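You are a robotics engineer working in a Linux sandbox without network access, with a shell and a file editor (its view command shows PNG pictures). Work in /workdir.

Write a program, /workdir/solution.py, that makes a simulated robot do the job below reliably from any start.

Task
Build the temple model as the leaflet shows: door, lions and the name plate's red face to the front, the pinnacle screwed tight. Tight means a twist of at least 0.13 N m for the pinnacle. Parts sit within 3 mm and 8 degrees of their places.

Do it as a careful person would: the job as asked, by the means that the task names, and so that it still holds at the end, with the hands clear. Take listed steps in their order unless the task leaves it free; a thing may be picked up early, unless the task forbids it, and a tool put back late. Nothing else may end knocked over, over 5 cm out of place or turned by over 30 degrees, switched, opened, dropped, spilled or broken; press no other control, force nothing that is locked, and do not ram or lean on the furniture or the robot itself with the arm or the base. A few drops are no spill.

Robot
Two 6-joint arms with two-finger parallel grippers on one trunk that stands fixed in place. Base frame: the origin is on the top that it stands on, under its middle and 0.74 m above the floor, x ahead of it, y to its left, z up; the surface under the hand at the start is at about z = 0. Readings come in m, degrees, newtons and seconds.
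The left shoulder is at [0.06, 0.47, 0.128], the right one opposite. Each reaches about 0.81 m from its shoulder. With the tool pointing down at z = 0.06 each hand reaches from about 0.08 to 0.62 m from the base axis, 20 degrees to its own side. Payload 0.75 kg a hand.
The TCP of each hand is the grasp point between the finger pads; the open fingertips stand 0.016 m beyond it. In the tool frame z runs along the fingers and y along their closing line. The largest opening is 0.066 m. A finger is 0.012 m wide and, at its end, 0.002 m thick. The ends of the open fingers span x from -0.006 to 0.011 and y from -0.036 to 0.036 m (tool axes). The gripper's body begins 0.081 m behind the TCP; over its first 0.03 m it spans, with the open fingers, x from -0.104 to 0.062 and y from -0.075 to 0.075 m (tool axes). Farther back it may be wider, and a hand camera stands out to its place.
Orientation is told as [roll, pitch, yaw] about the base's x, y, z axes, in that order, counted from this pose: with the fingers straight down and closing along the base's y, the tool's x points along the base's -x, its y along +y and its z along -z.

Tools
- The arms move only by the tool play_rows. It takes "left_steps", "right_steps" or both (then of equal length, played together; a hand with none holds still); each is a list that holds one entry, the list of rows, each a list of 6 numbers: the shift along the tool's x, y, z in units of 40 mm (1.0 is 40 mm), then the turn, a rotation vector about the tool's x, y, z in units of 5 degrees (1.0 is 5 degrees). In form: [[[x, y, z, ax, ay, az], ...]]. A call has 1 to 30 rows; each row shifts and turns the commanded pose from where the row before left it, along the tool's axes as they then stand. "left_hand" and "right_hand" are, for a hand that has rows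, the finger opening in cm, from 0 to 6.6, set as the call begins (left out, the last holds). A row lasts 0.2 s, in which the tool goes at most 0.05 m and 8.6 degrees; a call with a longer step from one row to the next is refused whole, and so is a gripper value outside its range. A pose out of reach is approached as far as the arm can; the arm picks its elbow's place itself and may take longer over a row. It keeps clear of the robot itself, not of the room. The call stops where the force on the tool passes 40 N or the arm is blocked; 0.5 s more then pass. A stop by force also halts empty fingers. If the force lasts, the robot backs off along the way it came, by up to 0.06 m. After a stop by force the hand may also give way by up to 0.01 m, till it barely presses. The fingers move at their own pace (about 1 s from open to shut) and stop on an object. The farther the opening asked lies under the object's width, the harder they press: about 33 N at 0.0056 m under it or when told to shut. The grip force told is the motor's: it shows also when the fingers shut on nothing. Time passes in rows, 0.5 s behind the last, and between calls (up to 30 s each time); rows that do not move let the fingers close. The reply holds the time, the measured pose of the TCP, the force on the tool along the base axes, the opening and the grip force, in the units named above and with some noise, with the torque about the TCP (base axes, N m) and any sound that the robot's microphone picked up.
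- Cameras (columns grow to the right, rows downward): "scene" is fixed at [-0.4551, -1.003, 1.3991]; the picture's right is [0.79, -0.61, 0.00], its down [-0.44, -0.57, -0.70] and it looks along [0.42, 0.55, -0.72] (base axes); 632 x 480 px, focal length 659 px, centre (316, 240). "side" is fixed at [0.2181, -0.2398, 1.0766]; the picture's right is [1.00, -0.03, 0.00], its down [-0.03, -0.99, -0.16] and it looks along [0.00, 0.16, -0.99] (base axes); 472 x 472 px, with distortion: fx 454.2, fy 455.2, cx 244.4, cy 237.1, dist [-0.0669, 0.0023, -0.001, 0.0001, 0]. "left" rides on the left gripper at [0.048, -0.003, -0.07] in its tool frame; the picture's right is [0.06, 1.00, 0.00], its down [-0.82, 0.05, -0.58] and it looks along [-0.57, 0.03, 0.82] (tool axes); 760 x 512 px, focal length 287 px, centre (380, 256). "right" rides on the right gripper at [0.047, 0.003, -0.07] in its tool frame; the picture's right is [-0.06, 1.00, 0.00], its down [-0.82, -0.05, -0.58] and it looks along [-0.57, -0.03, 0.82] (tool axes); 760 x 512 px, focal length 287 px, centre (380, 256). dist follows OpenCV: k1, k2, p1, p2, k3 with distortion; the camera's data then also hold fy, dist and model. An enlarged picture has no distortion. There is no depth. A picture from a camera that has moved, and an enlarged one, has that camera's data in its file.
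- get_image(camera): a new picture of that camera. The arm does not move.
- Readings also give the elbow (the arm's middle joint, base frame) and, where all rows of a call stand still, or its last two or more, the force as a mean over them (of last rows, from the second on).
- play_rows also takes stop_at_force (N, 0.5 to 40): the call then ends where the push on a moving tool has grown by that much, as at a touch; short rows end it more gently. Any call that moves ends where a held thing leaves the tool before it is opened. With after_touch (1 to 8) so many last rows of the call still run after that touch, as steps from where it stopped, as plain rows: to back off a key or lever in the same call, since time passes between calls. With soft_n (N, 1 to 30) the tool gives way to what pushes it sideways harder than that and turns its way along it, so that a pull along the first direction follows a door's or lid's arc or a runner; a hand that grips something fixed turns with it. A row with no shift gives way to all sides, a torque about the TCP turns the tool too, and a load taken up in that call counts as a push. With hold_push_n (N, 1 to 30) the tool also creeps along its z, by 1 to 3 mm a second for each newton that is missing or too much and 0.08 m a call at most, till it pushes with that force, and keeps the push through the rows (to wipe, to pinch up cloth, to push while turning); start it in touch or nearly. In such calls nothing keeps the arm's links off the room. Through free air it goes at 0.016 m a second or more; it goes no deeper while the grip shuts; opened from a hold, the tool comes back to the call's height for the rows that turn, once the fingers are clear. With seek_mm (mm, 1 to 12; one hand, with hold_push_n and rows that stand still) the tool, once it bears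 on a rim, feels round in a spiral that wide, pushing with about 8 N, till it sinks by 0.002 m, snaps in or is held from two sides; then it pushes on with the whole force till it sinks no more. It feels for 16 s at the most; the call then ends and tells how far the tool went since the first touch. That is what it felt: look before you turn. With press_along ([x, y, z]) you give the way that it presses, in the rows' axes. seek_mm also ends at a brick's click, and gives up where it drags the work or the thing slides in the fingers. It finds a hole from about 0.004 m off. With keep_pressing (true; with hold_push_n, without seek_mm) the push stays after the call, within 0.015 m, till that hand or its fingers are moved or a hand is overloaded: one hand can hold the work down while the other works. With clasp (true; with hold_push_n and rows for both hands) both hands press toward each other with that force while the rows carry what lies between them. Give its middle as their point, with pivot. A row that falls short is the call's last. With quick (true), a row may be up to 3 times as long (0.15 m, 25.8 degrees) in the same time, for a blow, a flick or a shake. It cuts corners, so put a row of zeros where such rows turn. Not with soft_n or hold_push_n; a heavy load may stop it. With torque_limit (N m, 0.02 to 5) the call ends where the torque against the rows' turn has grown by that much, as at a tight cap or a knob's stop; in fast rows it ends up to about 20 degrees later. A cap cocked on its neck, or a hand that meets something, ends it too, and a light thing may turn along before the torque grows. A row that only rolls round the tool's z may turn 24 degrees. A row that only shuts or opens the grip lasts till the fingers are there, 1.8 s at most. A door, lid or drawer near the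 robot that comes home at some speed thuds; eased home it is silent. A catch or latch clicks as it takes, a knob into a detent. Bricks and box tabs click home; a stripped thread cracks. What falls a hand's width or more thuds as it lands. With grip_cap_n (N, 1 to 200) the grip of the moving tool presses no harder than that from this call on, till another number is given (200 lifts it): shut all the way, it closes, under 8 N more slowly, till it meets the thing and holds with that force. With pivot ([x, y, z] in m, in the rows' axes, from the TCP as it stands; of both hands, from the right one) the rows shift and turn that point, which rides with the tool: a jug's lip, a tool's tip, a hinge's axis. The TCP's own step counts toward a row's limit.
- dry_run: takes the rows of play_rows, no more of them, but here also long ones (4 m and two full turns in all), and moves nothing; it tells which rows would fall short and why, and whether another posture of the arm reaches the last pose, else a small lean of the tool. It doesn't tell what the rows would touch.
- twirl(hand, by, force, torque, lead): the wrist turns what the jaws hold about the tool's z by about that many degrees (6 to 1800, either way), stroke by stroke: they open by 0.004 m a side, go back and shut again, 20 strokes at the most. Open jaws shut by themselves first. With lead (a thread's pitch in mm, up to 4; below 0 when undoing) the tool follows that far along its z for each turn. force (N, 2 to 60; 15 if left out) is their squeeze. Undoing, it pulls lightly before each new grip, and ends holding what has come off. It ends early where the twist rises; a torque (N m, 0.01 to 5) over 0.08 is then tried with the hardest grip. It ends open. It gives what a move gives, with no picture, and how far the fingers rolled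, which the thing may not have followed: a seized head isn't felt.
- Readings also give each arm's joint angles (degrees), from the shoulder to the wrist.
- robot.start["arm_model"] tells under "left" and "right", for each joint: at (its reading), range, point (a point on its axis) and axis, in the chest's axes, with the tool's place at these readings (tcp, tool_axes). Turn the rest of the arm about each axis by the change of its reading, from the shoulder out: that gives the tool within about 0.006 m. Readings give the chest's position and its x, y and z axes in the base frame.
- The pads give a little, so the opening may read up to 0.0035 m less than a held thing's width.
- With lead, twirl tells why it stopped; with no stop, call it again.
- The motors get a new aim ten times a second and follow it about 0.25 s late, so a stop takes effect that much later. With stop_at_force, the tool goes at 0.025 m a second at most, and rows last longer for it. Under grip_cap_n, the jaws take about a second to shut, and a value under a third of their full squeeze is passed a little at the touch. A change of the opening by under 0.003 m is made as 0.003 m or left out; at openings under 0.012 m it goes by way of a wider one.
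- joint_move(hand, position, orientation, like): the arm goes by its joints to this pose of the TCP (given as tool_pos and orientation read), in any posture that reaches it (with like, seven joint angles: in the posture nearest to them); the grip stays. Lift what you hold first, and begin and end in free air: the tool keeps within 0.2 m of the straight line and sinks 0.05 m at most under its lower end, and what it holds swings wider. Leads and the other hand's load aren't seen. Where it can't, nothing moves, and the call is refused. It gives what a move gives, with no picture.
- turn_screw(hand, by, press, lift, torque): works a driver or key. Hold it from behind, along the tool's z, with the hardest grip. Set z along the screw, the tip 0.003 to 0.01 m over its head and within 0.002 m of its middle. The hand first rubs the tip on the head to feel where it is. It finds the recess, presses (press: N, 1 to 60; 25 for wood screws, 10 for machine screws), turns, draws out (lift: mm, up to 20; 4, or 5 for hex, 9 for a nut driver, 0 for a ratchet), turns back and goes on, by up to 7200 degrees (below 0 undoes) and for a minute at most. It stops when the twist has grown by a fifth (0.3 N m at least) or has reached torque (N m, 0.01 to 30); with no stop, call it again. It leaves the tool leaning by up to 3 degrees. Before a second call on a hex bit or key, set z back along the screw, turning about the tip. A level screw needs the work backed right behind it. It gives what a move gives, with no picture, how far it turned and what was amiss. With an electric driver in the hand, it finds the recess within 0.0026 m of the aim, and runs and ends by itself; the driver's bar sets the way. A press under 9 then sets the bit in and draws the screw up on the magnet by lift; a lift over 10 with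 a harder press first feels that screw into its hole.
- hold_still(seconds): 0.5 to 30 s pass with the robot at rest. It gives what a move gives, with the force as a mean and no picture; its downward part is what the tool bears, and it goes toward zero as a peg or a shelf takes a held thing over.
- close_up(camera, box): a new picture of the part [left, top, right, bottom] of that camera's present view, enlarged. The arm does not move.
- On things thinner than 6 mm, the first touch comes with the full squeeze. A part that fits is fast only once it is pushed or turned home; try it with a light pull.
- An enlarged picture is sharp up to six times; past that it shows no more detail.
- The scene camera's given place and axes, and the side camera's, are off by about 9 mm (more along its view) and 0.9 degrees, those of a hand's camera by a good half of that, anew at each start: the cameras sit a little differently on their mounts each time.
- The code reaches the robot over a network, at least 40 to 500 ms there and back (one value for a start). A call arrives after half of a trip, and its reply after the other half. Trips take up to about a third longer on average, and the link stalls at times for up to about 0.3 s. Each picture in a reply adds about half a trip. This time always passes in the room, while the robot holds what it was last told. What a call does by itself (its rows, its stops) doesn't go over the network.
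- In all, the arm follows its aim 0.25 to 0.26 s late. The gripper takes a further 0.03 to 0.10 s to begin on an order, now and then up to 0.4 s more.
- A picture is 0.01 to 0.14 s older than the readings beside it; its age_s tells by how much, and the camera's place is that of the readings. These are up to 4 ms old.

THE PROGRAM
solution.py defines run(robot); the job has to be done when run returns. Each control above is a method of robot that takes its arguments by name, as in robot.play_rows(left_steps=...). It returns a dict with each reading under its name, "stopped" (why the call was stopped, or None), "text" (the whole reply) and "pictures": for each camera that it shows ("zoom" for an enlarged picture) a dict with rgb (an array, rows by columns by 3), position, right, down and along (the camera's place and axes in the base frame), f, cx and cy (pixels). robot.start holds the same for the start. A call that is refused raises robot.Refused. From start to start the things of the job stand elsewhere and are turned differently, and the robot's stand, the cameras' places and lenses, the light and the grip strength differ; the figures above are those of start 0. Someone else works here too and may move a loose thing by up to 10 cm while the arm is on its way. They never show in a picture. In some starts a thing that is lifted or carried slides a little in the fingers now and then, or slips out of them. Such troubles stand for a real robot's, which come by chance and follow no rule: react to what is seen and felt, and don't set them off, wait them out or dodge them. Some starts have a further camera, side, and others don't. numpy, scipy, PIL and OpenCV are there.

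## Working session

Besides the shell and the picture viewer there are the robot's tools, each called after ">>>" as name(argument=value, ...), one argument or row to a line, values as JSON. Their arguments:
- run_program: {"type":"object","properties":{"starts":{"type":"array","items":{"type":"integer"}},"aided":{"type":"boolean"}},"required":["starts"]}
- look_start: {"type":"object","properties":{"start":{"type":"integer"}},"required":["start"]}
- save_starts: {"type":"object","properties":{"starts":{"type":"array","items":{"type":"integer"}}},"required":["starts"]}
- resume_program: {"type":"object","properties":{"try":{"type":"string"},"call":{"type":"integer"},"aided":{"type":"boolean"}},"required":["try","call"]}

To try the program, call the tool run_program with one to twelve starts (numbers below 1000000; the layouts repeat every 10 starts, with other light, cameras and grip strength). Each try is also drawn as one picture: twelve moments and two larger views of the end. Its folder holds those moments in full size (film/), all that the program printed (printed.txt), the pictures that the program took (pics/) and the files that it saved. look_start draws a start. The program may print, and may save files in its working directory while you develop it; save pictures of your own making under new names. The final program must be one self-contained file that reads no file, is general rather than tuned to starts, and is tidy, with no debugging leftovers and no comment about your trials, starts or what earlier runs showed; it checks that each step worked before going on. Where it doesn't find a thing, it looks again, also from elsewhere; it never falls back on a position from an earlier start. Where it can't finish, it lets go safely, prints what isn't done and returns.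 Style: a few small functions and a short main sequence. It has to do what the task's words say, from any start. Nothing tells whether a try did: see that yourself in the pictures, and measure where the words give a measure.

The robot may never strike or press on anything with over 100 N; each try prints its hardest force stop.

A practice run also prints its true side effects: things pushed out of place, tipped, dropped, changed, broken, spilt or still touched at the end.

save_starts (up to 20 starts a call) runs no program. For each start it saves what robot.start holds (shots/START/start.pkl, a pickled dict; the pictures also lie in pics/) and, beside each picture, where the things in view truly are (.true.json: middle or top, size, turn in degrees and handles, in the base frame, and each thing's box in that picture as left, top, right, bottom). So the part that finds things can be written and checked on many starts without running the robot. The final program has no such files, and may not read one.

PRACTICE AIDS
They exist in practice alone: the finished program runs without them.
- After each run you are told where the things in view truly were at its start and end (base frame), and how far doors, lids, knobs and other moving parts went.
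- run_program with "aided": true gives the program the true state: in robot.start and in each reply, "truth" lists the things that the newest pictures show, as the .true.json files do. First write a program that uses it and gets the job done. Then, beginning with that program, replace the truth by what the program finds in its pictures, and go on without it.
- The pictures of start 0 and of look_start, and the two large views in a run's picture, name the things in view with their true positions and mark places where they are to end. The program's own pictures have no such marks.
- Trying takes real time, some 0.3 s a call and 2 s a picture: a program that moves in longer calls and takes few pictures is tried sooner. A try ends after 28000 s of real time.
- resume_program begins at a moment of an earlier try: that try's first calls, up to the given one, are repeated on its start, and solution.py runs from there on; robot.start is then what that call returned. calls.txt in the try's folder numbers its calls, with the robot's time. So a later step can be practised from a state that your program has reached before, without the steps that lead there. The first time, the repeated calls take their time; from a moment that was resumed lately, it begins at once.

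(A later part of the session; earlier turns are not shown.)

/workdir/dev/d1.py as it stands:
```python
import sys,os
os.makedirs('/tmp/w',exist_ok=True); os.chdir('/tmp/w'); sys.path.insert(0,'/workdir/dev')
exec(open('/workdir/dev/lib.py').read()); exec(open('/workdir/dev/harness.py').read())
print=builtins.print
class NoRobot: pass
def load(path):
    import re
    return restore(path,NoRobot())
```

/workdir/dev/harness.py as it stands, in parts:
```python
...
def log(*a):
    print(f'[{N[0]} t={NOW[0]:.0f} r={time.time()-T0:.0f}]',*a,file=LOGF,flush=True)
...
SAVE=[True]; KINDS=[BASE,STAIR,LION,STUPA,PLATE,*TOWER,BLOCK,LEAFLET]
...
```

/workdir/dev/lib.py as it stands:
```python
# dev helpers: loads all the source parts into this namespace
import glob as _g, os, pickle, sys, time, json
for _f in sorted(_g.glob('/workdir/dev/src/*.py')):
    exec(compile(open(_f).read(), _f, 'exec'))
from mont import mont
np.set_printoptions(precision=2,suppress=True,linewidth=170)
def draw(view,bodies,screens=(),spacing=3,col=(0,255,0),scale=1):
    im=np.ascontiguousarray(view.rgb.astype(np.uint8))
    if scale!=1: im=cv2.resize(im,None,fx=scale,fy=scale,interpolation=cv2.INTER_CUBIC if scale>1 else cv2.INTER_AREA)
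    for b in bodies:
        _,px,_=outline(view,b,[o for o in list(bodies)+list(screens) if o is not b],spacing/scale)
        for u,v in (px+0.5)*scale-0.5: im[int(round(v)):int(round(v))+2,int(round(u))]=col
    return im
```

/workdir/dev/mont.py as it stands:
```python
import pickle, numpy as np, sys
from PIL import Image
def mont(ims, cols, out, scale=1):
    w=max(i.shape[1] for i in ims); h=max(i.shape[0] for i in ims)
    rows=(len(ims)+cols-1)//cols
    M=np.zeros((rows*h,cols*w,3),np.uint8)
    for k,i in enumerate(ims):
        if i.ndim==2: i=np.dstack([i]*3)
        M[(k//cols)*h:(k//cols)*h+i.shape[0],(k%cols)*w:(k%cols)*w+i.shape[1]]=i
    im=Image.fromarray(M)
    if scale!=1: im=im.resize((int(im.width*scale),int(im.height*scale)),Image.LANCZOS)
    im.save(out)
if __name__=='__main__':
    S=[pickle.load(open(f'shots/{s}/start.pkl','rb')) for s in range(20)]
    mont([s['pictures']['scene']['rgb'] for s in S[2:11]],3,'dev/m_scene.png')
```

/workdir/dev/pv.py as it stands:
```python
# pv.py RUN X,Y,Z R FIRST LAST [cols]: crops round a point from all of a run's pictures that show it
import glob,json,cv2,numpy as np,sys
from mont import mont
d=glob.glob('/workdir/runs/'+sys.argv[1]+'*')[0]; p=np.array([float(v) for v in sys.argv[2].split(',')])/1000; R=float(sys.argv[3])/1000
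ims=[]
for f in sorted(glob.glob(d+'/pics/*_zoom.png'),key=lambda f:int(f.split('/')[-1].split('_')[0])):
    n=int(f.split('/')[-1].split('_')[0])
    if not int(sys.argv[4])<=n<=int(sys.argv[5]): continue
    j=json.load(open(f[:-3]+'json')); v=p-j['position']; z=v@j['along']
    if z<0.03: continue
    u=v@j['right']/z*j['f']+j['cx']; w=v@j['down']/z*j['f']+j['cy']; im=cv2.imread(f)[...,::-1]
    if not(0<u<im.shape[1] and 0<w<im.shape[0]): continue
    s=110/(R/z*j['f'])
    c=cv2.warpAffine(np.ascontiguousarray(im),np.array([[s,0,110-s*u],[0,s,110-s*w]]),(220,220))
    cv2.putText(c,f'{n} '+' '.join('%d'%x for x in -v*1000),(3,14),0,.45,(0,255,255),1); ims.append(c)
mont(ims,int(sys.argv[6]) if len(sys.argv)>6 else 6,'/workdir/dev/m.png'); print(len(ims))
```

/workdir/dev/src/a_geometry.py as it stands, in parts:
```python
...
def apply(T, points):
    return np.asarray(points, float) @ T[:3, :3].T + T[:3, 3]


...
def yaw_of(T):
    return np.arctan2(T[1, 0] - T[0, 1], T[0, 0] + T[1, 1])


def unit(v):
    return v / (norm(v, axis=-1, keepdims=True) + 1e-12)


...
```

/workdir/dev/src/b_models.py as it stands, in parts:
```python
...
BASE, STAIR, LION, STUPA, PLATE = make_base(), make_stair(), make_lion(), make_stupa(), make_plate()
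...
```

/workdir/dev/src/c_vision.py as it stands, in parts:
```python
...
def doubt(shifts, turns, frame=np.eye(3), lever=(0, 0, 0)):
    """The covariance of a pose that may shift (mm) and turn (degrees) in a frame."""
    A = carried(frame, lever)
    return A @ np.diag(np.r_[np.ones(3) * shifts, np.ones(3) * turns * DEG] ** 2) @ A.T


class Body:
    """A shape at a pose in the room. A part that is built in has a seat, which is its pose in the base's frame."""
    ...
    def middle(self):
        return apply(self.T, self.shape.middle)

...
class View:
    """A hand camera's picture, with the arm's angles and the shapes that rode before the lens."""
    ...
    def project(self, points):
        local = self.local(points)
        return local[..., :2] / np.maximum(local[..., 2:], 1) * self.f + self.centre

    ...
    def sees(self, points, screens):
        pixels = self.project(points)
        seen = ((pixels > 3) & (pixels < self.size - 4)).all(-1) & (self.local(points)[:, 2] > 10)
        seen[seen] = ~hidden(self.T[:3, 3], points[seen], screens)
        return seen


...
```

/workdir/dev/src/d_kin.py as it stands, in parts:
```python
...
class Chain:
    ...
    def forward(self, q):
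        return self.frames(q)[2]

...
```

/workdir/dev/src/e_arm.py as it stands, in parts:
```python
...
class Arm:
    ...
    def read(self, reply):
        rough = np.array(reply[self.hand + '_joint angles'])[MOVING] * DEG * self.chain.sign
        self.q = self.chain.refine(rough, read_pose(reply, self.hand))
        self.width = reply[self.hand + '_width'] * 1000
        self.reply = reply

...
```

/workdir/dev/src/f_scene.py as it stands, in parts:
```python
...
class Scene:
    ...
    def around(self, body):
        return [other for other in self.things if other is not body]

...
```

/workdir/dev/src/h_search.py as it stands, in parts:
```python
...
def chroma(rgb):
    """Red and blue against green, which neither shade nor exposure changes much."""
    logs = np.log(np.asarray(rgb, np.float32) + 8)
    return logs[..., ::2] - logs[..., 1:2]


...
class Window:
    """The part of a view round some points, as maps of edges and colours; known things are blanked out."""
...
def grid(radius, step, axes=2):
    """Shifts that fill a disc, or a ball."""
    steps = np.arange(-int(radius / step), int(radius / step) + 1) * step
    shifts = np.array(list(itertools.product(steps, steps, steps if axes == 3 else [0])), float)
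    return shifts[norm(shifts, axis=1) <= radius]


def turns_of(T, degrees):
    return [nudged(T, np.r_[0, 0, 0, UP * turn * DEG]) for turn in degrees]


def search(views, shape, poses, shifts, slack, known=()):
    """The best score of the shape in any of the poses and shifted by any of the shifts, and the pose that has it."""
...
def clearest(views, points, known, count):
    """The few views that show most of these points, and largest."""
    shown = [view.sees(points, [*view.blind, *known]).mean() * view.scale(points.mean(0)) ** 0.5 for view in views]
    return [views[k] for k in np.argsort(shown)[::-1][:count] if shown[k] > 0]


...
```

```bash
cd /workdir/dev; grep -n "GOLD, RED\|^GOLD" src/*.py; grep -n "class Body" -A32 src/*.py | cut -d- -f3-; cat > fr2.py <<'E'
exec(open('/workdir/dev/d1.py').read())
import glob,re
SAVE[0]=False
kindname,pat=sys.argv[1:3]
for d in sorted(sum([glob.glob('/workdir/runs/'+a+'*') for a in sys.argv[3:]],[])):
    m=re.search(r'CHECKPOINT (\d+) '+pat,open(d+'/log.txt').read())
    if not m: continue
    scene=load(f'{d}/ck_{m[1]}.pkl')
    for body in scene.things:
      if body.kind.name==kindname:
        turns=np.array([t for t in FRONTS[body.kind][2] if t[2,2]>0]); points=FRONTS[body.kind][0]; rows=[]
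        for i,view in enumerate(body.views):
            seen=Body(body.shape,body.T)
            if not view.sees(body.middle[None],view.blind)[0]: continue
            m=fit([view],seen,scene.around(body),doubt(2,1))
            if m<0.35: continue
            w=Window(view,seen.points,0.5,())
            for k,T in enumerate(seen.T@turns):
                where,slant=apply(T,points),unit(view.T[:3,3]-seen.middle)@-T[:3,0]
                if slant>0.3 and view.sees(where,scene.around(body)).all():
                    r=[w.read(w.colours,c,where,np.zeros((1,3)))[:,0] for c in (RED,GOLD)]
                    px=view.project(where).round().astype(int); h=np.median(chroma(view.rgb[px[:,1],px[:,0]])-view.arm.table,0)
                    rows.append(f'{round(yaw_of(body.T@turns[k])/DEG)}: s{slant:.2f} R{r[0][0]:.2f} G{r[1][0]:.2f} /{r[0][1]:.1f} {h}')
        print(d[-3:],' | '.join(rows))
E
export OMP_NUM_THREADS=1 OPENBLAS_NUM_THREADS=1; python fr2.py 'name plate' 'step 5' 035 036; echo; python fr2.py 'name plate' survey 040 036_start17;  python fr2.py 'ground storey' survey 036_start16 | cut -c1-330
```

```text
src/b_models.py:5:GOLD, RED, PALE, DARK, WOOD, COPPER = range(6)
src/c_vision.py:21:class Body:
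    """A shape at a pose in the room. A part that is built in has a seat, which is its pose in the base's frame."""

    def __init__(self, shape, T, kind=None):
        self.shape, self.T, self.kind, self.seat = shape, T, kind, None

    @property
    def placed(self):
        return self.seat is not None

    @property
    def middle(self):
        return apply(self.T, self.shape.middle)

    @property
    def points(self):
        return apply(self.T, self.shape.points)

    @property
    def upright(self):
        return self.T[2, 2] > 0.9

    @property
    def lies_flat(self):
        return self.kind is PLATE and abs(self.T[2, 0]) > 0.55


class View:
    """A hand camera's picture, with the arm's angles and the shapes that rode before the lens."""

    def __init__(self, data, arm, q):
        self.rgb = np.asarray(data['rgb'], np.uint8)
        self.f, self.centre = data['f'], np.array([data['cx'], data['cy']]) - 0.5
140 180: s0.63 R0.00 G0.63 /1.0 [ 0.48 -0.79] | 0: s0.51 R0.93 G0.00 /1.0 [ 1.23 -0.01]
141 0: s0.65 R0.81 G0.00 /1.0 [ 0.85 -0.11]
142 0: s0.68 R0.67 G0.00 /1.0 [ 0.88 -0.03] | 0: s0.61 R0.79 G0.00 /1.0 [ 1.06 -0.04]
143 0: s0.67 R0.82 G0.00 /1.0 [ 0.89 -0.04] | 180: s0.66 R0.00 G0.78 /1.0 [ 0.48 -0.87]
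145 1: s0.63 R0.82 G0.00 /1.0 [ 0.99 -0.05]
147 0: s0.71 R0.79 G0.00 /1.0 [ 0.91 -0.07] | 180: s0.55 R0.00 G0.71 /1.0 [ 0.5  -0.85]
149 1: s0.66 R0.86 G0.00 /1.0 [ 0.9  -0.03]
150 0: s0.54 R0.79 G0.00 /1.0 [ 1.2  -0.02]
160 180: s0.79 R0.01 G0.77 /1.0 [ 0.5  -0.73] | 0: s0.52 R0.90 G0.00 /1.0 [1.24 0.12]
161 0: s0.66 R0.79 G0.00 /1.0 [ 0.88 -0.05]
162 0: s0.56 R0.74 G0.00 /1.0 [1.07 0.04] | 0: s0.65 R0.62 G0.00 /1.0 [0.88 0.  ]
163 0: s0.59 R0.76 G0.00 /1.0 [ 0.86 -0.08] | 180: s0.60 R0.00 G0.56 /1.0 [ 0.46 -0.82]
164 0: s0.59 R0.83 G0.00 /1.0 [ 1.07 -0.1 ] | 0: s0.64 R0.80 G0.00 /1.0 [ 0.96 -0.06]
165 1: s0.68 R0.77 G0.00 /1.0 [ 0.87 -0.05]
166 -1: s0.70 R0.84 G0.00 /1.0 [ 0.93 -0.08]
167 0: s0.66 R0.77 G0.00 /1.0 [ 0.9  -0.05]
168 0: s0.69 R0.81 G0.00 /1.0 [ 0.92 -0.09] | 0: s0.65 R0.88 G0.00 /1.0 [ 0.95 -0.04]
169 1: s0.68 R0.83 G0.00 /1.0 [ 0.92 -0.06]
175 1: s0.66 R0.73 G0.00 /1.0 [ 0.9  -0.03] | -179: s0.53 R0.00 G0.78 /1.0 [ 0.46 -0.74]
177 0: s0.71 R0.83 G0.00 /1.0 [ 0.96 -0.07] | 0: s0.70 R0.86 G0.00 /1.0 [ 0.97 -0.08]

175 18: s0.42 R0.59 G0.01 /1.0 [ 0.52 -0.2 ] | 18: s0.35 R0.18 G0.13 /1.0 [ 0.39 -0.22]
177 -5: s0.41 R0.10 G0.09 /0.8 [ 0.41 -0.31] | -5: s0.46 R0.30 G0.15 /1.0 [ 0.49 -0.29] | -5: s0.31 R0.13 G0.08 /1.0 [ 0.43 -0.32]
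209 -11: s0.41 R0.14 G0.12 /1.0 [ 0.4  -0.34]
160 -17: s0.39 R0.41 G0.01 /1.0 [ 0.38 -0.08] | -107: s0.34 R0.48 G0.03 /1.0 [ 0.36 -0.09] | -17: s0.50 R0.46 G0.01 /1.0 [ 0.33 -0.  ] | 73: s0.74 R0.00 G0.84 /1.0 [ 0.05 -0.56] | 73: s0.60 R0.00 G0.84 /1.0 [ 0.05 -0.56]
161 85: s0.32 R0.00 G0.41 /1.0 [-0.01 -0.27] | 175: s0.51 R0.61 G0.01 /1.0 [0.38 0.  ] | -95: s0.51 R0.32 G0.00 /0.5 [0.33 0.01] | -95: s0.41 R0.54 G0.00 /1.0 [0.37 0.03]
162 -172: s0.39 R0.52 G0.06 /1.0 [ 0.46 -0.27] | -82: s0.78 R0.56 G0.00 /1.0 [ 0.37 -0.01] | -172: s0.66 R0.56 G0.02 /1.0 [ 0.57 -0.27]
163 85: s0.73 R0.53 G0.04 /1.0 [ 0.45 -0.04] | 85: s0.76 R0.59 G0.02 /1.0 [ 0.44 -0.07]
164 -39: s0.30 R0.46 G0.00 /1.0 [0.3  0.02]
165 -40: s0.35 R0.30 G0.00 /1.0 [0.21 0.18] | -130: s0.31 R0.00 G0.22 /1.0 [ 0.02 -0.22] | 50: s0.54 R0.52 G0.00 /1.0 [0.35 0.08]
166 -27: s0.61 R0.58 G0.00 /1.0 [ 0.38 -0.02] | -27: s0.59 R0.52 G0.00 /1.0 [ 0.36 -0.04] | 63: s0.59 R0.00 G0.84 /1.0 [ 0.05 -0.57]
167 -15: s0.57 R0.61 G0.00 /1.0 [0.35 0.05] | 75: s0.34 R0.00 G0.67 /1.0 [ 0.06 -0.4 ] | -15: s0.61 R0.59 G0.00 /1.0 [0.34 0.06] | -15: s0.51 R0.52 G0.00 /1.0 [0.32 0.1 ]
168 107: s0.46 R0.56 G0.00 /1.0 [0.28 0.08] | 17: s0.48 R0.00 G0.85 /1.0 [ 0.   -0.45] | 107: s0.42 R0.71 G0.00 /1.0 [0.28 0.04] | -73: s0.75 R0.67 G0.00 /1.0 [ 0.35 -0.01] | -163: s0.41 R0.50 G0.04 /1.0 [ 0.45 -0.1 ] | -73: s0.39 R0.53 G0.01 /1.0 [0.34 0.06] | -163: s0.44 R0.57 G0.01 /1.0 [ 0.38 -0.09]
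169 -111: s0.49 R0.00 G0.90 /1.0 [ 0.06 -0.49] | 69: s0.38 R0.55 G0.00 /1.0 [0.23 0.13] | -21: s0.49 R0.58 G0.02 /1.0 [ 0.37 -0.01]
```

```bash
cd /workdir/dev; export OMP_NUM_THREADS=1 OPENBLAS_NUM_THREADS=1; cat > fr3.py <<'E'
exec(open('/workdir/dev/d1.py').read())
import glob,re
SAVE[0]=False
for d in sorted(sum([glob.glob('/workdir/runs/'+a+'*') for a in sys.argv[1:]],[])):
    m=re.search(r'CHECKPOINT (\d+) survey',open(d+'/log.txt').read())
    if not m: continue
    scene=load(f'{d}/ck_{m[1]}.pkl'); out=[]
    for body in scene.things:
      if body.kind in (LION,STAIR):
        known=scene.around(body); views=clearest(body.views,body.points,known,5)
        sc=[search(views,body.shape,turns_of(body.T,a+np.arange(-10,11,5)),grid(3.2,0.8),1,known)[0] for a in (0,90,180,270)]
        out.append(f'{body.kind.name[:5]} {len(views)} {sc[0]:.2f} {sc[2]-sc[0]:.2f} {max(sc[1],sc[3])-sc[0]:.2f}')
    print(d[-3:],' | '.join(out))
E
python fr3.py 035 036 040; sed -n '/^STAIR/,/^STUPA/p' src/b_models.py; grep -n "^RING" -A6 src/b_models.py;  grep -n "class Kind" -A42 src/b_models.py | cut -d- -f2-; python pv.py 039_start209 175,-310,10 60 440 830 8
```

```text
140 stair 4 1.14 -0.54 -0.74 | lion 5 0.96 -0.14 -0.12 | lion 5 0.94 -0.14 -0.12
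141 stair 5 1.34 -0.70 -0.83 | lion 5 1.17 -0.18 -0.22 | lion 5 1.12 -0.23 -0.16
142 stair 5 1.38 -0.68 -0.88 | lion 5 1.08 -0.21 -0.13 | lion 5 1.07 -0.17 -0.16
143 stair 5 1.07 -0.49 -0.70 | lion 4 1.08 -0.17 -0.17 | lion 5 0.99 -0.14 -0.14
145 stair 5 1.32 -0.78 -0.86 | lion 5 1.05 -0.11 -0.14 | lion 5 1.14 -0.22 -0.18
147 stair 5 1.33 -0.59 -0.85 | lion 4 1.08 -0.20 -0.16 | lion 4 0.99 -0.17 -0.14
149 stair 5 1.29 -0.57 -0.84 | lion 4 1.03 -0.10 -0.15 | lion 4 0.96 -0.01 -0.06
150 stair 5 1.40 -0.78 -0.93 | lion 5 1.03 -0.14 -0.08 | lion 5 1.10 -0.19 -0.15
160 stair 5 1.29 -0.61 -0.84 | lion 4 1.06 -0.16 -0.14 | lion 5 1.05 -0.10 -0.10
161 stair 5 1.30 -0.73 -0.80 | lion 5 1.04 -0.12 -0.12 | lion 5 1.05 -0.13 -0.11
162 stair 5 1.34 -0.62 -0.87 | lion 5 1.09 -0.19 -0.12 | lion 4 1.04 -0.13 -0.14
163 stair 5 1.27 -0.80 -0.86 | lion 5 1.18 -0.14 -0.16 | lion 5 1.06 -0.10 -0.11
164 stair 5 1.24 -0.71 -0.84 | lion 5 1.02 -0.12 -0.13 | lion 5 1.09 -0.14 -0.15
165 stair 5 1.24 -0.67 -0.78 | lion 5 0.97 -0.08 -0.12 | lion 5 1.04 -0.18 -0.15
166 stair 5 1.23 -0.54 -0.77 | lion 4 1.13 -0.23 -0.19 | lion 5 1.00 -0.13 -0.13
167 stair 5 1.36 -0.79 -0.88 | lion 4 1.09 -0.11 -0.13 | lion 5 1.07 -0.21 -0.14
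168 stair 5 1.35 -0.79 -0.91 | lion 5 1.10 -0.14 -0.14 | lion 5 1.02 -0.11 -0.14
169 stair 4 1.31 -0.64 -0.86 | lion 4 1.07 -0.13 -0.11 | lion 5 1.13 -0.18 -0.14
175 stair 4 1.24 -0.71 -0.76 | lion 5 1.02 -0.08 -0.14 | lion 3 0.95 -0.17 -0.13
177 stair 4 1.30 -0.68 -0.74 | lion 5 1.02 -0.10 -0.10 | lion 4 1.00 -0.16 -0.12
209 stair 5 1.28 -0.67 -0.79 | lion 5 0.99 -0.10 -0.08 | lion 3 0.98 -0.12 -0.11
124:RING = Kind('lotus ring', [lathe([(12.55, 0), (12.55, 6.8), (3.8, 8)], COPPER), lathe([(3.65, 7), (3.65, 8 + SKIN)], None, 24)],
125-            0, [((0, 0, 6.5), ROUND, 25)], 17.2, 8 + THREAD)
126-PINNACLE = Kind('pinnacle', [lathe([(11.5, 0), (11.5, 12.3), (3.7, 18)], GOLD), lathe([(3.7, 18), (8.4, 22.2), (3.9, 27.2)], GOLD),
127-                             lathe([(3.9, 27.2), (5.4, 31), (0.9, 40)], GOLD)],
128-                0, [((0, 0, 7), ROUND, 23)], 9.5 - THREAD, 40, [((0, 0, 22), ROUND, 16.8)])
129-BLOCK = Kind('slotted block', [box(x, 60, (0, 14), WOOD, 0.8) for x in ((-18, -2), (2, 18))], 2)
130-LEAFLET = Kind('leaflet', [Solid([(x, y, z) for x, z in ((-96.5, 0), (96.5, 0), (52, 265)) for y in (-210, 210)], PALE)])
11:class Kind:
    """A sort of part.

    It looks the same in so many turns (0: round). Each grip is a place for the pads, the angles of their closing line,
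    and the part's width there; spare grips only serve to get it out of a corner. A part goes in by so much from the
    first touch; the next one comes to rest on its top."""

    def __init__(self, name, solids, turns=1, grips=(), goes_in=0.0, top=None, spare=()):
        self.name, self.shape, self.turns = name, Shape(solids), turns
        self.grips, self.spare, self.goes_in, self.top = grips, [*grips, *spare], goes_in, top

    def period(self, T):
        """After how many degrees about the upright the part looks the same again, posed like this."""
        return 360 // (self.turns or 360) if abs(T[2, 2]) > 0.99 else 360

    def like_rest(self, T):
        """Of the poses in which the part looks as it does in this one, that which is most like one of its rests."""
        twins = [T @ flat(0, 0, 0, turn * DEG) for turn in range(0, 360, 360 // (self.turns or 72))]
        return max(twins, key=lambda twin: (np.array(self.rests)[:, 2, :3] @ twin[2, :3]).max())

    def hull(self):
        return Solid(self.shape.points)

    def tips(self):
        """A few of its outermost points."""
        return np.unique(self.hull.points[(BEARINGS[::8] @ self.hull.points.T).argmax(1)], axis=0)

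    def rests(self):
        """The ways in which it can rest on the table, upright first."""
        faces, hull, rests = self.shape.faces, self.hull, [np.eye(4)]
        middle = np.average(faces[:, :3], 0, faces[:, 6])
        heights = -hull.planes[:, :3] @ middle - hull.planes[:, 3]
        for normal, height in sorted(zip(hull.planes[:, :3], heights), key=lambda face: face[1]):
            alike = [flat(0, 0, 0, 2 * np.pi * k / (self.turns or 36))[:3, :3] @ normal for k in range(self.turns or 36)]
            fresh = all((alike @ -T[2, :3]).max() < np.cos(12 * DEG) for T in rests)
            if fresh and height < 1.4 * middle[2] and hull.depth((middle + normal * height)[None])[0] > -0.03:
                normal = normal if self.turns else np.array([norm(normal[:2]), 0, normal[2]])
                R = Rotation.align_vectors([-UP], [normal])[0].as_matrix()
                rests.append(pose(UP * height - R @ middle, R))
        return rests
45
```

View /workdir/dev/m.png

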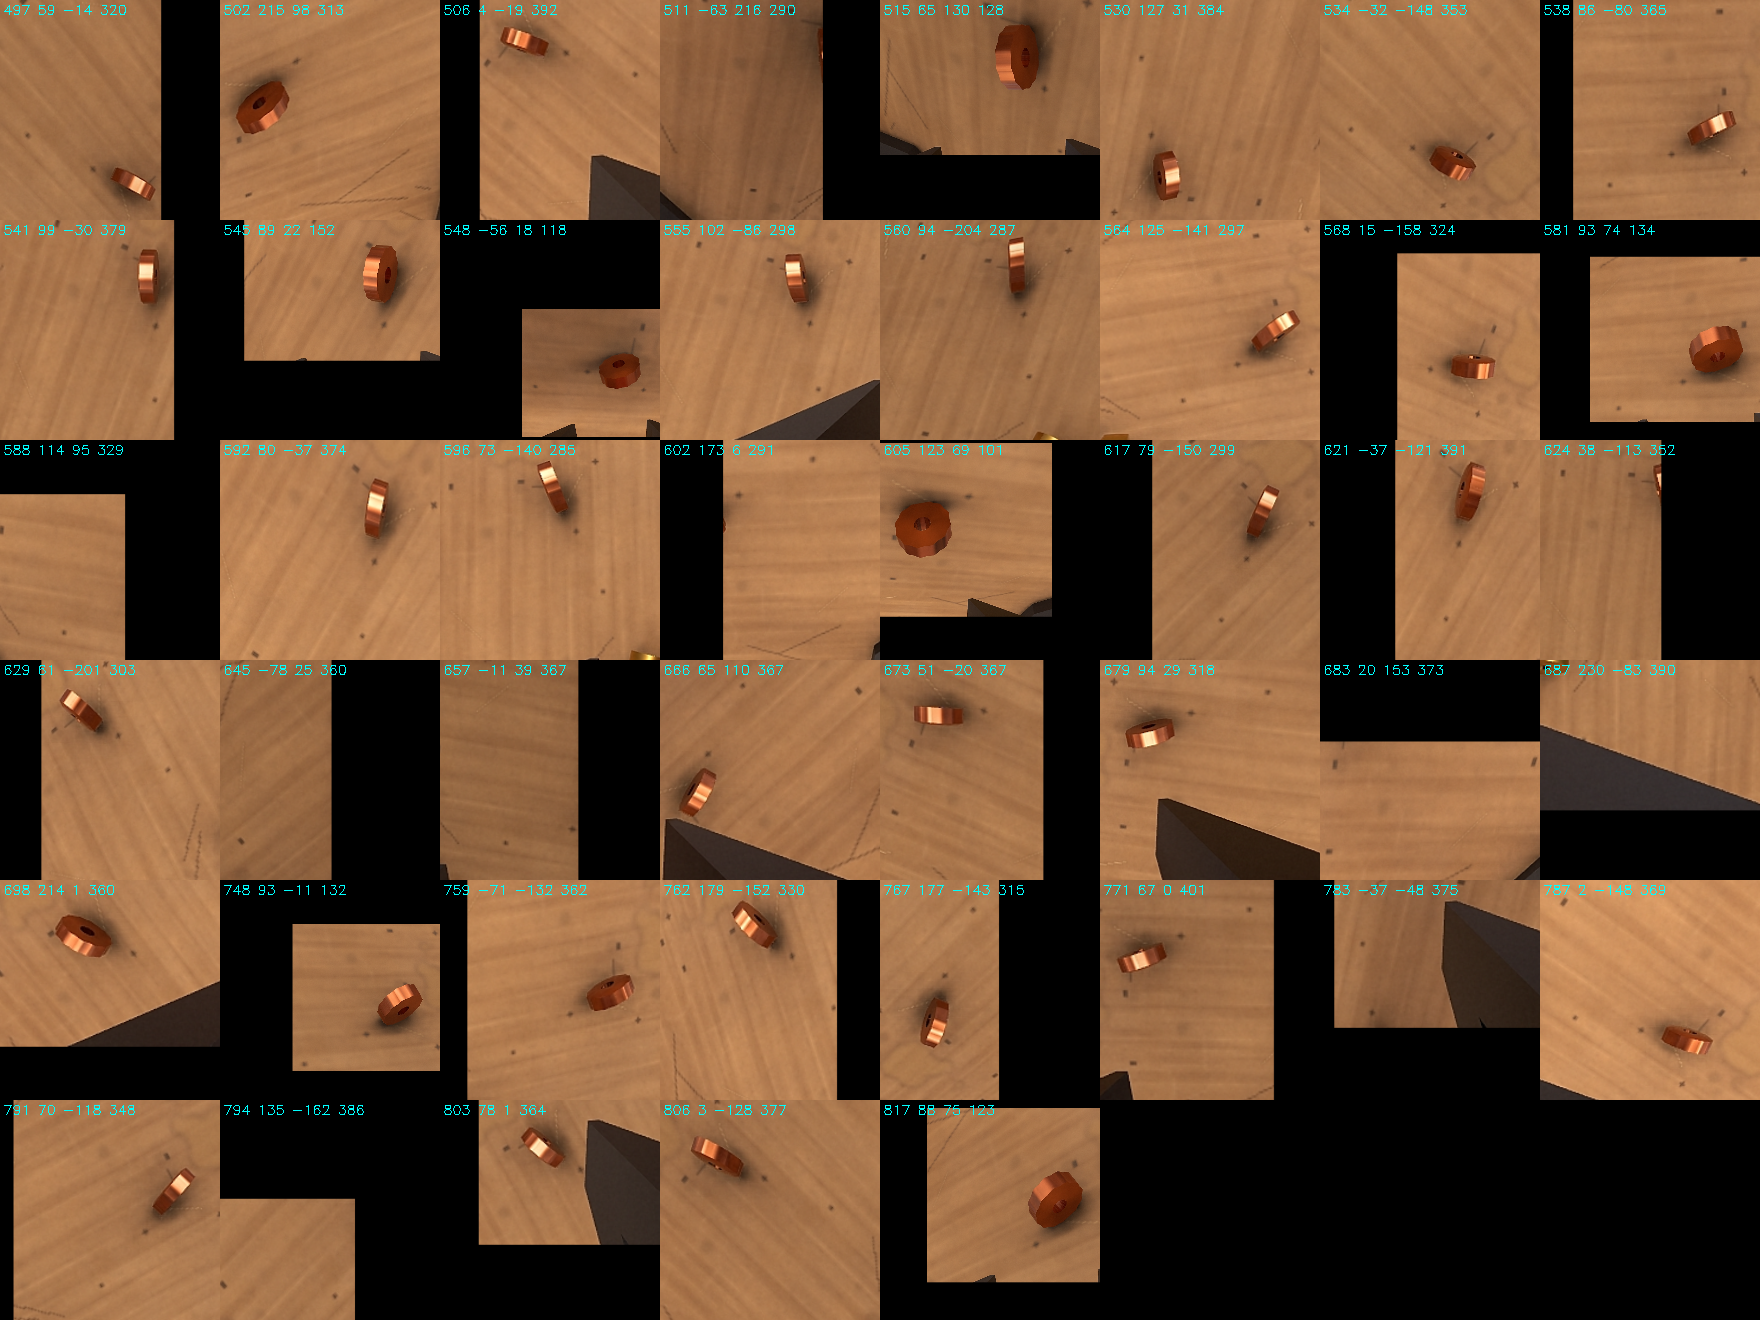

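```bash
cd /workdir/dev; export OMP_NUM_THREADS=1 OPENBLAS_NUM_THREADS=1; grep -n "^LION" -B1 -A5 src/b_models.py; sed -n '/^class View/,/^def /p' src/c_vision.py | head -48; sed -n '/^def search/,/^def likely/p' src/h_search.py; python - <<'E'
import cv2,json,numpy as np
from mont import mont
d='/workdir/runs/039_start209/pics/'
ims=[cv2.resize(cv2.imread(d+f'{n}_zoom.png')[...,::-1],(600,404)) for n in (515,548,605,748)]
ims+=[cv2.resize(cv2.imread(d+f'{n}_zoom.png')[...,::-1],(600,404)) for n in (155,160,176,180,184)]
mont(ims,3,'m.png')
E
```

```text
class View:
    """A hand camera's picture, with the arm's angles and the shapes that rode before the lens."""

    def __init__(self, data, arm, q):
        self.rgb = np.asarray(data['rgb'], np.uint8)
        self.f, self.centre = data['f'], np.array([data['cx'], data['cy']]) - 0.5
        self.size = np.array(self.rgb.shape[1::-1])
        self.arm, self.q, self.riders = arm, q, arm.riders()
        self.refresh()

    def refresh(self):
        """Takes up the arm's latest calibration."""
        self.T, tool = self.arm.camera(self.q), self.arm.tool(self.q)
        self.blind = [Body(shape, tool @ T) for shape, T in self.riders]

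    def local(self, points):
        return (points - self.T[:3, 3]) @ self.T[:3, :3]

    def project(self, points):
        local = self.local(points)
        return local[..., :2] / np.maximum(local[..., 2:], 1) * self.f + self.centre

    def scale(self, point):
        """Pixels for each millimetre there."""
        local = self.local(point)
        return self.f / np.sqrt(norm(local) * max(local[2], 20))

    def sees(self, points, screens):
        pixels = self.project(points)
        seen = ((pixels > 3) & (pixels < self.size - 4)).all(-1) & (self.local(points)[:, 2] > 10)
        seen[seen] = ~hidden(self.T[:3, 3], points[seen], screens)
        return seen


def hidden(eye, points, screens):
def search(views, shape, poses, shifts, slack, known=()):
    """The best score of the shape in any of the poses and shifted by any of the shifts, and the pose that has it."""
    points = np.vstack([apply(T, shape.points) for T in poses])
    span = box(*zip(points.min(0) + shifts.min(0) - 4, points.max(0) + shifts.max(0) + 4)).points
    windows = [Window(view, span, slack, known) for view in views]
    sums = np.array([np.sum([window.scores(shape, T, shifts) for window in windows], axis=0) for T in poses])
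    score = (sums[:, :, 0] / (sums[:, :, 1] + 0.3) * [[2], [0.5]]).sum(1)
    best, shift = np.unravel_index(score.argmax(), score.shape)
    return score.max(), pose(shifts[shift]) @ poses[best]


def clearest(views, points, known, count):
    """The few views that show most of these points, and largest."""
    shown = [view.sees(points, [*view.blind, *known]).mean() * view.scale(points.mean(0)) ** 0.5 for view in views]
    return [views[k] for k in np.argsort(shown)[::-1][:count] if shown[k] > 0]


def likely_places(views, kind, cells, known):
```

View /workdir/dev/m.png

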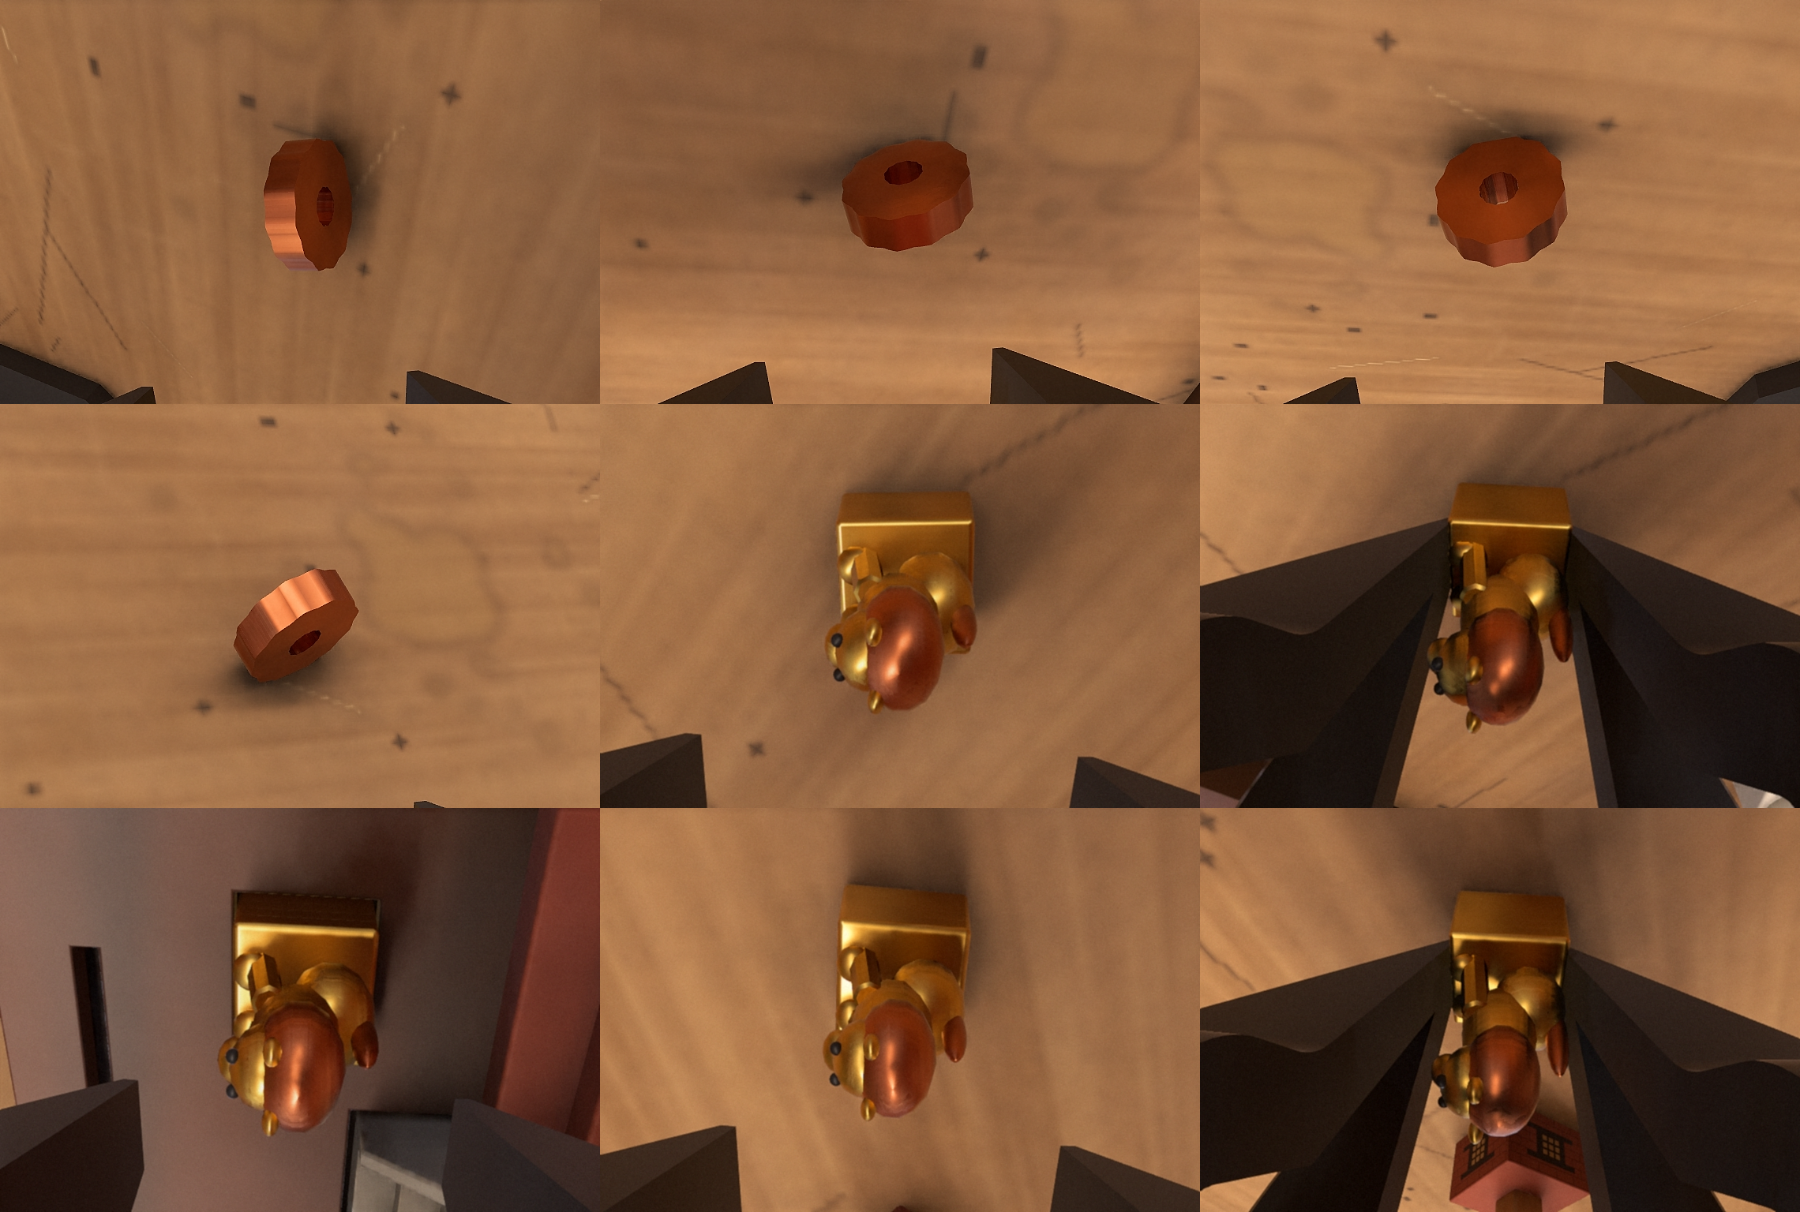

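```bash
cd /workdir/dev; export OMP_NUM_THREADS=1 OPENBLAS_NUM_THREADS=1; grep -n "'lion'" -B2 -A6 src/b_models.py; cat > fr4.py <<'E'
exec(open('/workdir/dev/d1.py').read())
import glob,re
SAVE[0]=False
DATA=[]
for d in sorted(sum([glob.glob('/workdir/runs/'+a+'*') for a in sys.argv[1:]],[])):
    m=re.search(r'CHECKPOINT (\d+) step 2',open(d+'/log.txt').read())
    if not m: continue
    scene=load(f'{d}/ck_{m[1]}.pkl'); out=[]
    js={f:json.load(open(f)) for f in glob.glob(d+'/pics/*zoom.json')}
    for s in scene.sightings:
        b=s.landmark
        if b is None or b.kind is not LION: continue
        cam=s.arm.chain.forward(s.q)@s.arm.mount
        f=min(js,key=lambda f:norm(np.array(js[f]['position'])*1000-cam[:3,3])+100*norm(js[f]['along']-cam[:3,2]))
        data=dict(js[f],rgb=cv2.imread(f[:-4]+'png')[...,::-1]); s.arm.width=35
        v=View(data,s.arm,s.q); T=v.T@s.T
        sc=[search([v],LION.shape,turns_of(T,[a]),grid(1.6,0.8),1)[0] for a in (0,90,180,270)]
        out.append(f'{sc[0]:.2f} {sc[2]-sc[0]:.2f} {max(sc[1],sc[3])-sc[0]:.2f}')
    print(d[-3:],' | '.join(out))
E
python fr4.py 035 036
```

```text
86-    solids += [lathe([(2.1, 16.7), (2.1, 30.5)], GOLD, 8, (-6.1, y)) for y in (-4.6, 4.6)]
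87-    spare = [((0, 0, 5), SQUARE, 22), ((-1.5, 0, 42), ROUND, 16.5)]
88:    return Kind('lion', solids, 1, [((0, 0, 13.5), SQUARE, 22)], POCKET_DEPTH, spare=spare)
89-
90-
91-def make_stupa():
92-    solids = [box(22, 22, (0, 16), PALE, 0.7), lathe([(8.4, 16), (10.5, 22.4), (9.5, 25.6), (7.9, 28.9)], PALE, 24),
93-              lathe([(3, 28.9), (5.1, 34.8), (2.8, 37.7)], GOLD, 16), lathe([(3.8, 38.8), (2.4, 43), (0.5, 49.5)], GOLD, 16)]
94-    spare = [((0, 0, 5), SQUARE, 22), ((0, 0, 23), ROUND, 21), ((0, 0, 35), ROUND, 10.2)]
140 0.85 -0.12 -0.15 | 0.86 -0.15 -0.15 | 0.91 -0.13 -0.17 | 0.88 -0.22 -0.12
141 0.87 -0.11 -0.12 | 0.93 -0.20 -0.15 | 0.92 -0.18 -0.19 | 0.93 -0.23 -0.21
142 0.86 -0.14 -0.15 | 0.90 -0.09 -0.15 | 0.88 -0.22 -0.15 | 0.83 -0.11 -0.07
143 0.93 -0.15 -0.21 | 0.95 -0.15 -0.14 | 0.84 -0.09 -0.07 | 0.90 -0.15 -0.14 | 0.93 -0.21 -0.16
145 0.91 -0.22 -0.18 | 0.91 -0.20 -0.14 | 0.92 -0.18 -0.13 | 0.94 -0.23 -0.17
147 0.88 -0.14 -0.15 | 0.86 -0.05 -0.15 | 0.94 -0.21 -0.18 | 0.92 -0.21 -0.13
149 0.90 -0.21 -0.18 | 0.93 -0.28 -0.16 | 0.88 -0.21 -0.20 | 0.89 -0.24 -0.16
150 0.89 -0.20 -0.20 | 0.91 -0.16 -0.14 | 0.93 -0.16 -0.13 | 0.92 -0.27 -0.18
160 0.82 -0.08 -0.10 | 0.92 -0.24 -0.15 | 0.91 -0.22 -0.17 | 0.89 -0.22 -0.15
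161 0.86 -0.16 -0.15 | 0.86 -0.14 -0.11 | 0.89 -0.13 -0.16 | 0.95 -0.23 -0.19
162 0.91 -0.20 -0.20 | 0.91 -0.10 -0.13 | 0.92 -0.23 -0.13 | 0.88 -0.16 -0.11
163 0.90 -0.08 -0.12 | 1.00 -0.21 -0.21 | 0.83 -0.06 -0.09 | 0.95 -0.17 -0.19 | 0.99 -0.30 -0.25
164 0.90 -0.22 -0.14 | 0.92 -0.26 -0.16 | 0.81 -0.07 -0.12 | 0.91 -0.19 -0.18 | 0.95 -0.18 -0.18
165 0.90 -0.16 -0.13 | 0.92 -0.18 -0.16 | 0.90 -0.16 -0.10 | 0.96 -0.22 -0.19 | 0.96 -0.25 -0.20
166 0.92 -0.30 -0.17 | 0.91 -0.34 -0.23 | 0.89 -0.15 -0.19 | 0.87 -0.20 -0.15
167 0.89 -0.17 -0.19 | 0.94 -0.15 -0.16 | 0.91 -0.18 -0.22 | 0.97 -0.26 -0.17
168 0.86 -0.17 -0.16 | 0.89 -0.15 -0.14 | 0.82 -0.08 -0.14 | 0.90 -0.16 -0.13 | 0.90 -0.17 -0.14
169 0.88 -0.22 -0.17 | 0.89 -0.27 -0.15 | 0.91 -0.23 -0.18 | 0.88 -0.25 -0.17
175 0.87 -0.20 -0.12 | 0.88 -0.18 -0.14 | 0.91 -0.18 -0.14 | 0.96 -0.62 -0.80 | 0.92 -0.52 -0.81 | 0.93 -0.22 -0.16 | 0.92 -0.25 -0.15
177 0.89 -0.19 -0.14 | 0.83 -0.11 -0.08 | 0.91 -0.25 -0.19 | 0.89 -0.25 -0.14
```

```bash
cd /workdir/dev; python - <<'E'
import cv2,json,numpy as np
from mont import mont
d='/workdir/runs/039_start209/pics/'
ims=[]
for n in (515,545,548,581,605,748,817,560,568,673,771,592):
    im=cv2.imread(d+f'{n}_zoom.png')[...,::-1]; j=json.load(open(d+f'{n}_zoom.json'))
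    v=np.array([.185,-.325,.012])-j['position']; z=v@j['along']; u=v@j['right']/z*j['f']+j['cx']; w=v@j['down']/z*j['f']+j['cy']
    f=im.astype(float)+8; m=cv2.GaussianBlur((np.log(f[...,0]/f[...,1])>0.65).astype(np.float32),(0,0),0.008/z*j['f'])
    yy,xx=np.mgrid[:m.shape[0],:m.shape[1]]; m*=np.hypot(xx-u,yy-w)<0.07/z*j['f']; w,u=np.unravel_index(m.argmax(),m.shape)
    s=190/(0.019/z*j['f'])
    c=cv2.warpAffine(np.ascontiguousarray(im),np.array([[s,0,190-s*u],[0,s,190-s*w]]),(380,380),flags=cv2.INTER_CUBIC)
    c=(255*(c/255.)**0.75).astype(np.uint8); cv2.putText(c,f'{n} '+' '.join('%d'%x for x in -v*1000),(3,14),0,.5,(0,255,255),1); ims.append(c)
mont(ims,4,'m.png')
E
grep -h "lotus" /workdir/shots/0/pics/*.true.json | head -2 | cut -c1-100; python - <<'E'
import json,glob
for f in glob.glob('/workdir/shots/0/pics/*side*.true.json')+glob.glob('/workdir/shots/0/*side*.true.json'):
    t=json.load(open(f)); t=t if isinstance(t,list) else t.get('things',t)
    print([x for x in t if 'lotus' in x['name']])
E
```

```text
{"time_s": 0.0, "things": [{"name": "stair", "centre": [0.176, 0.106, 0.025], "size": [0.026, 0.047,
{"time_s": 0.0, "things": [{"name": "stair", "centre": [0.176, 0.106, 0.025], "size": [0.026, 0.047,
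[{'name': 'lotus ring', 'centre': [0.442, -0.16, 0.004], 'size': [0.025, 0.024, 0.008], 'yaw': 136.0, 'tilt': 0, 'foot_top_z': [0.0, 0.008], 'box': [332, 264, 343, 275]}]
```

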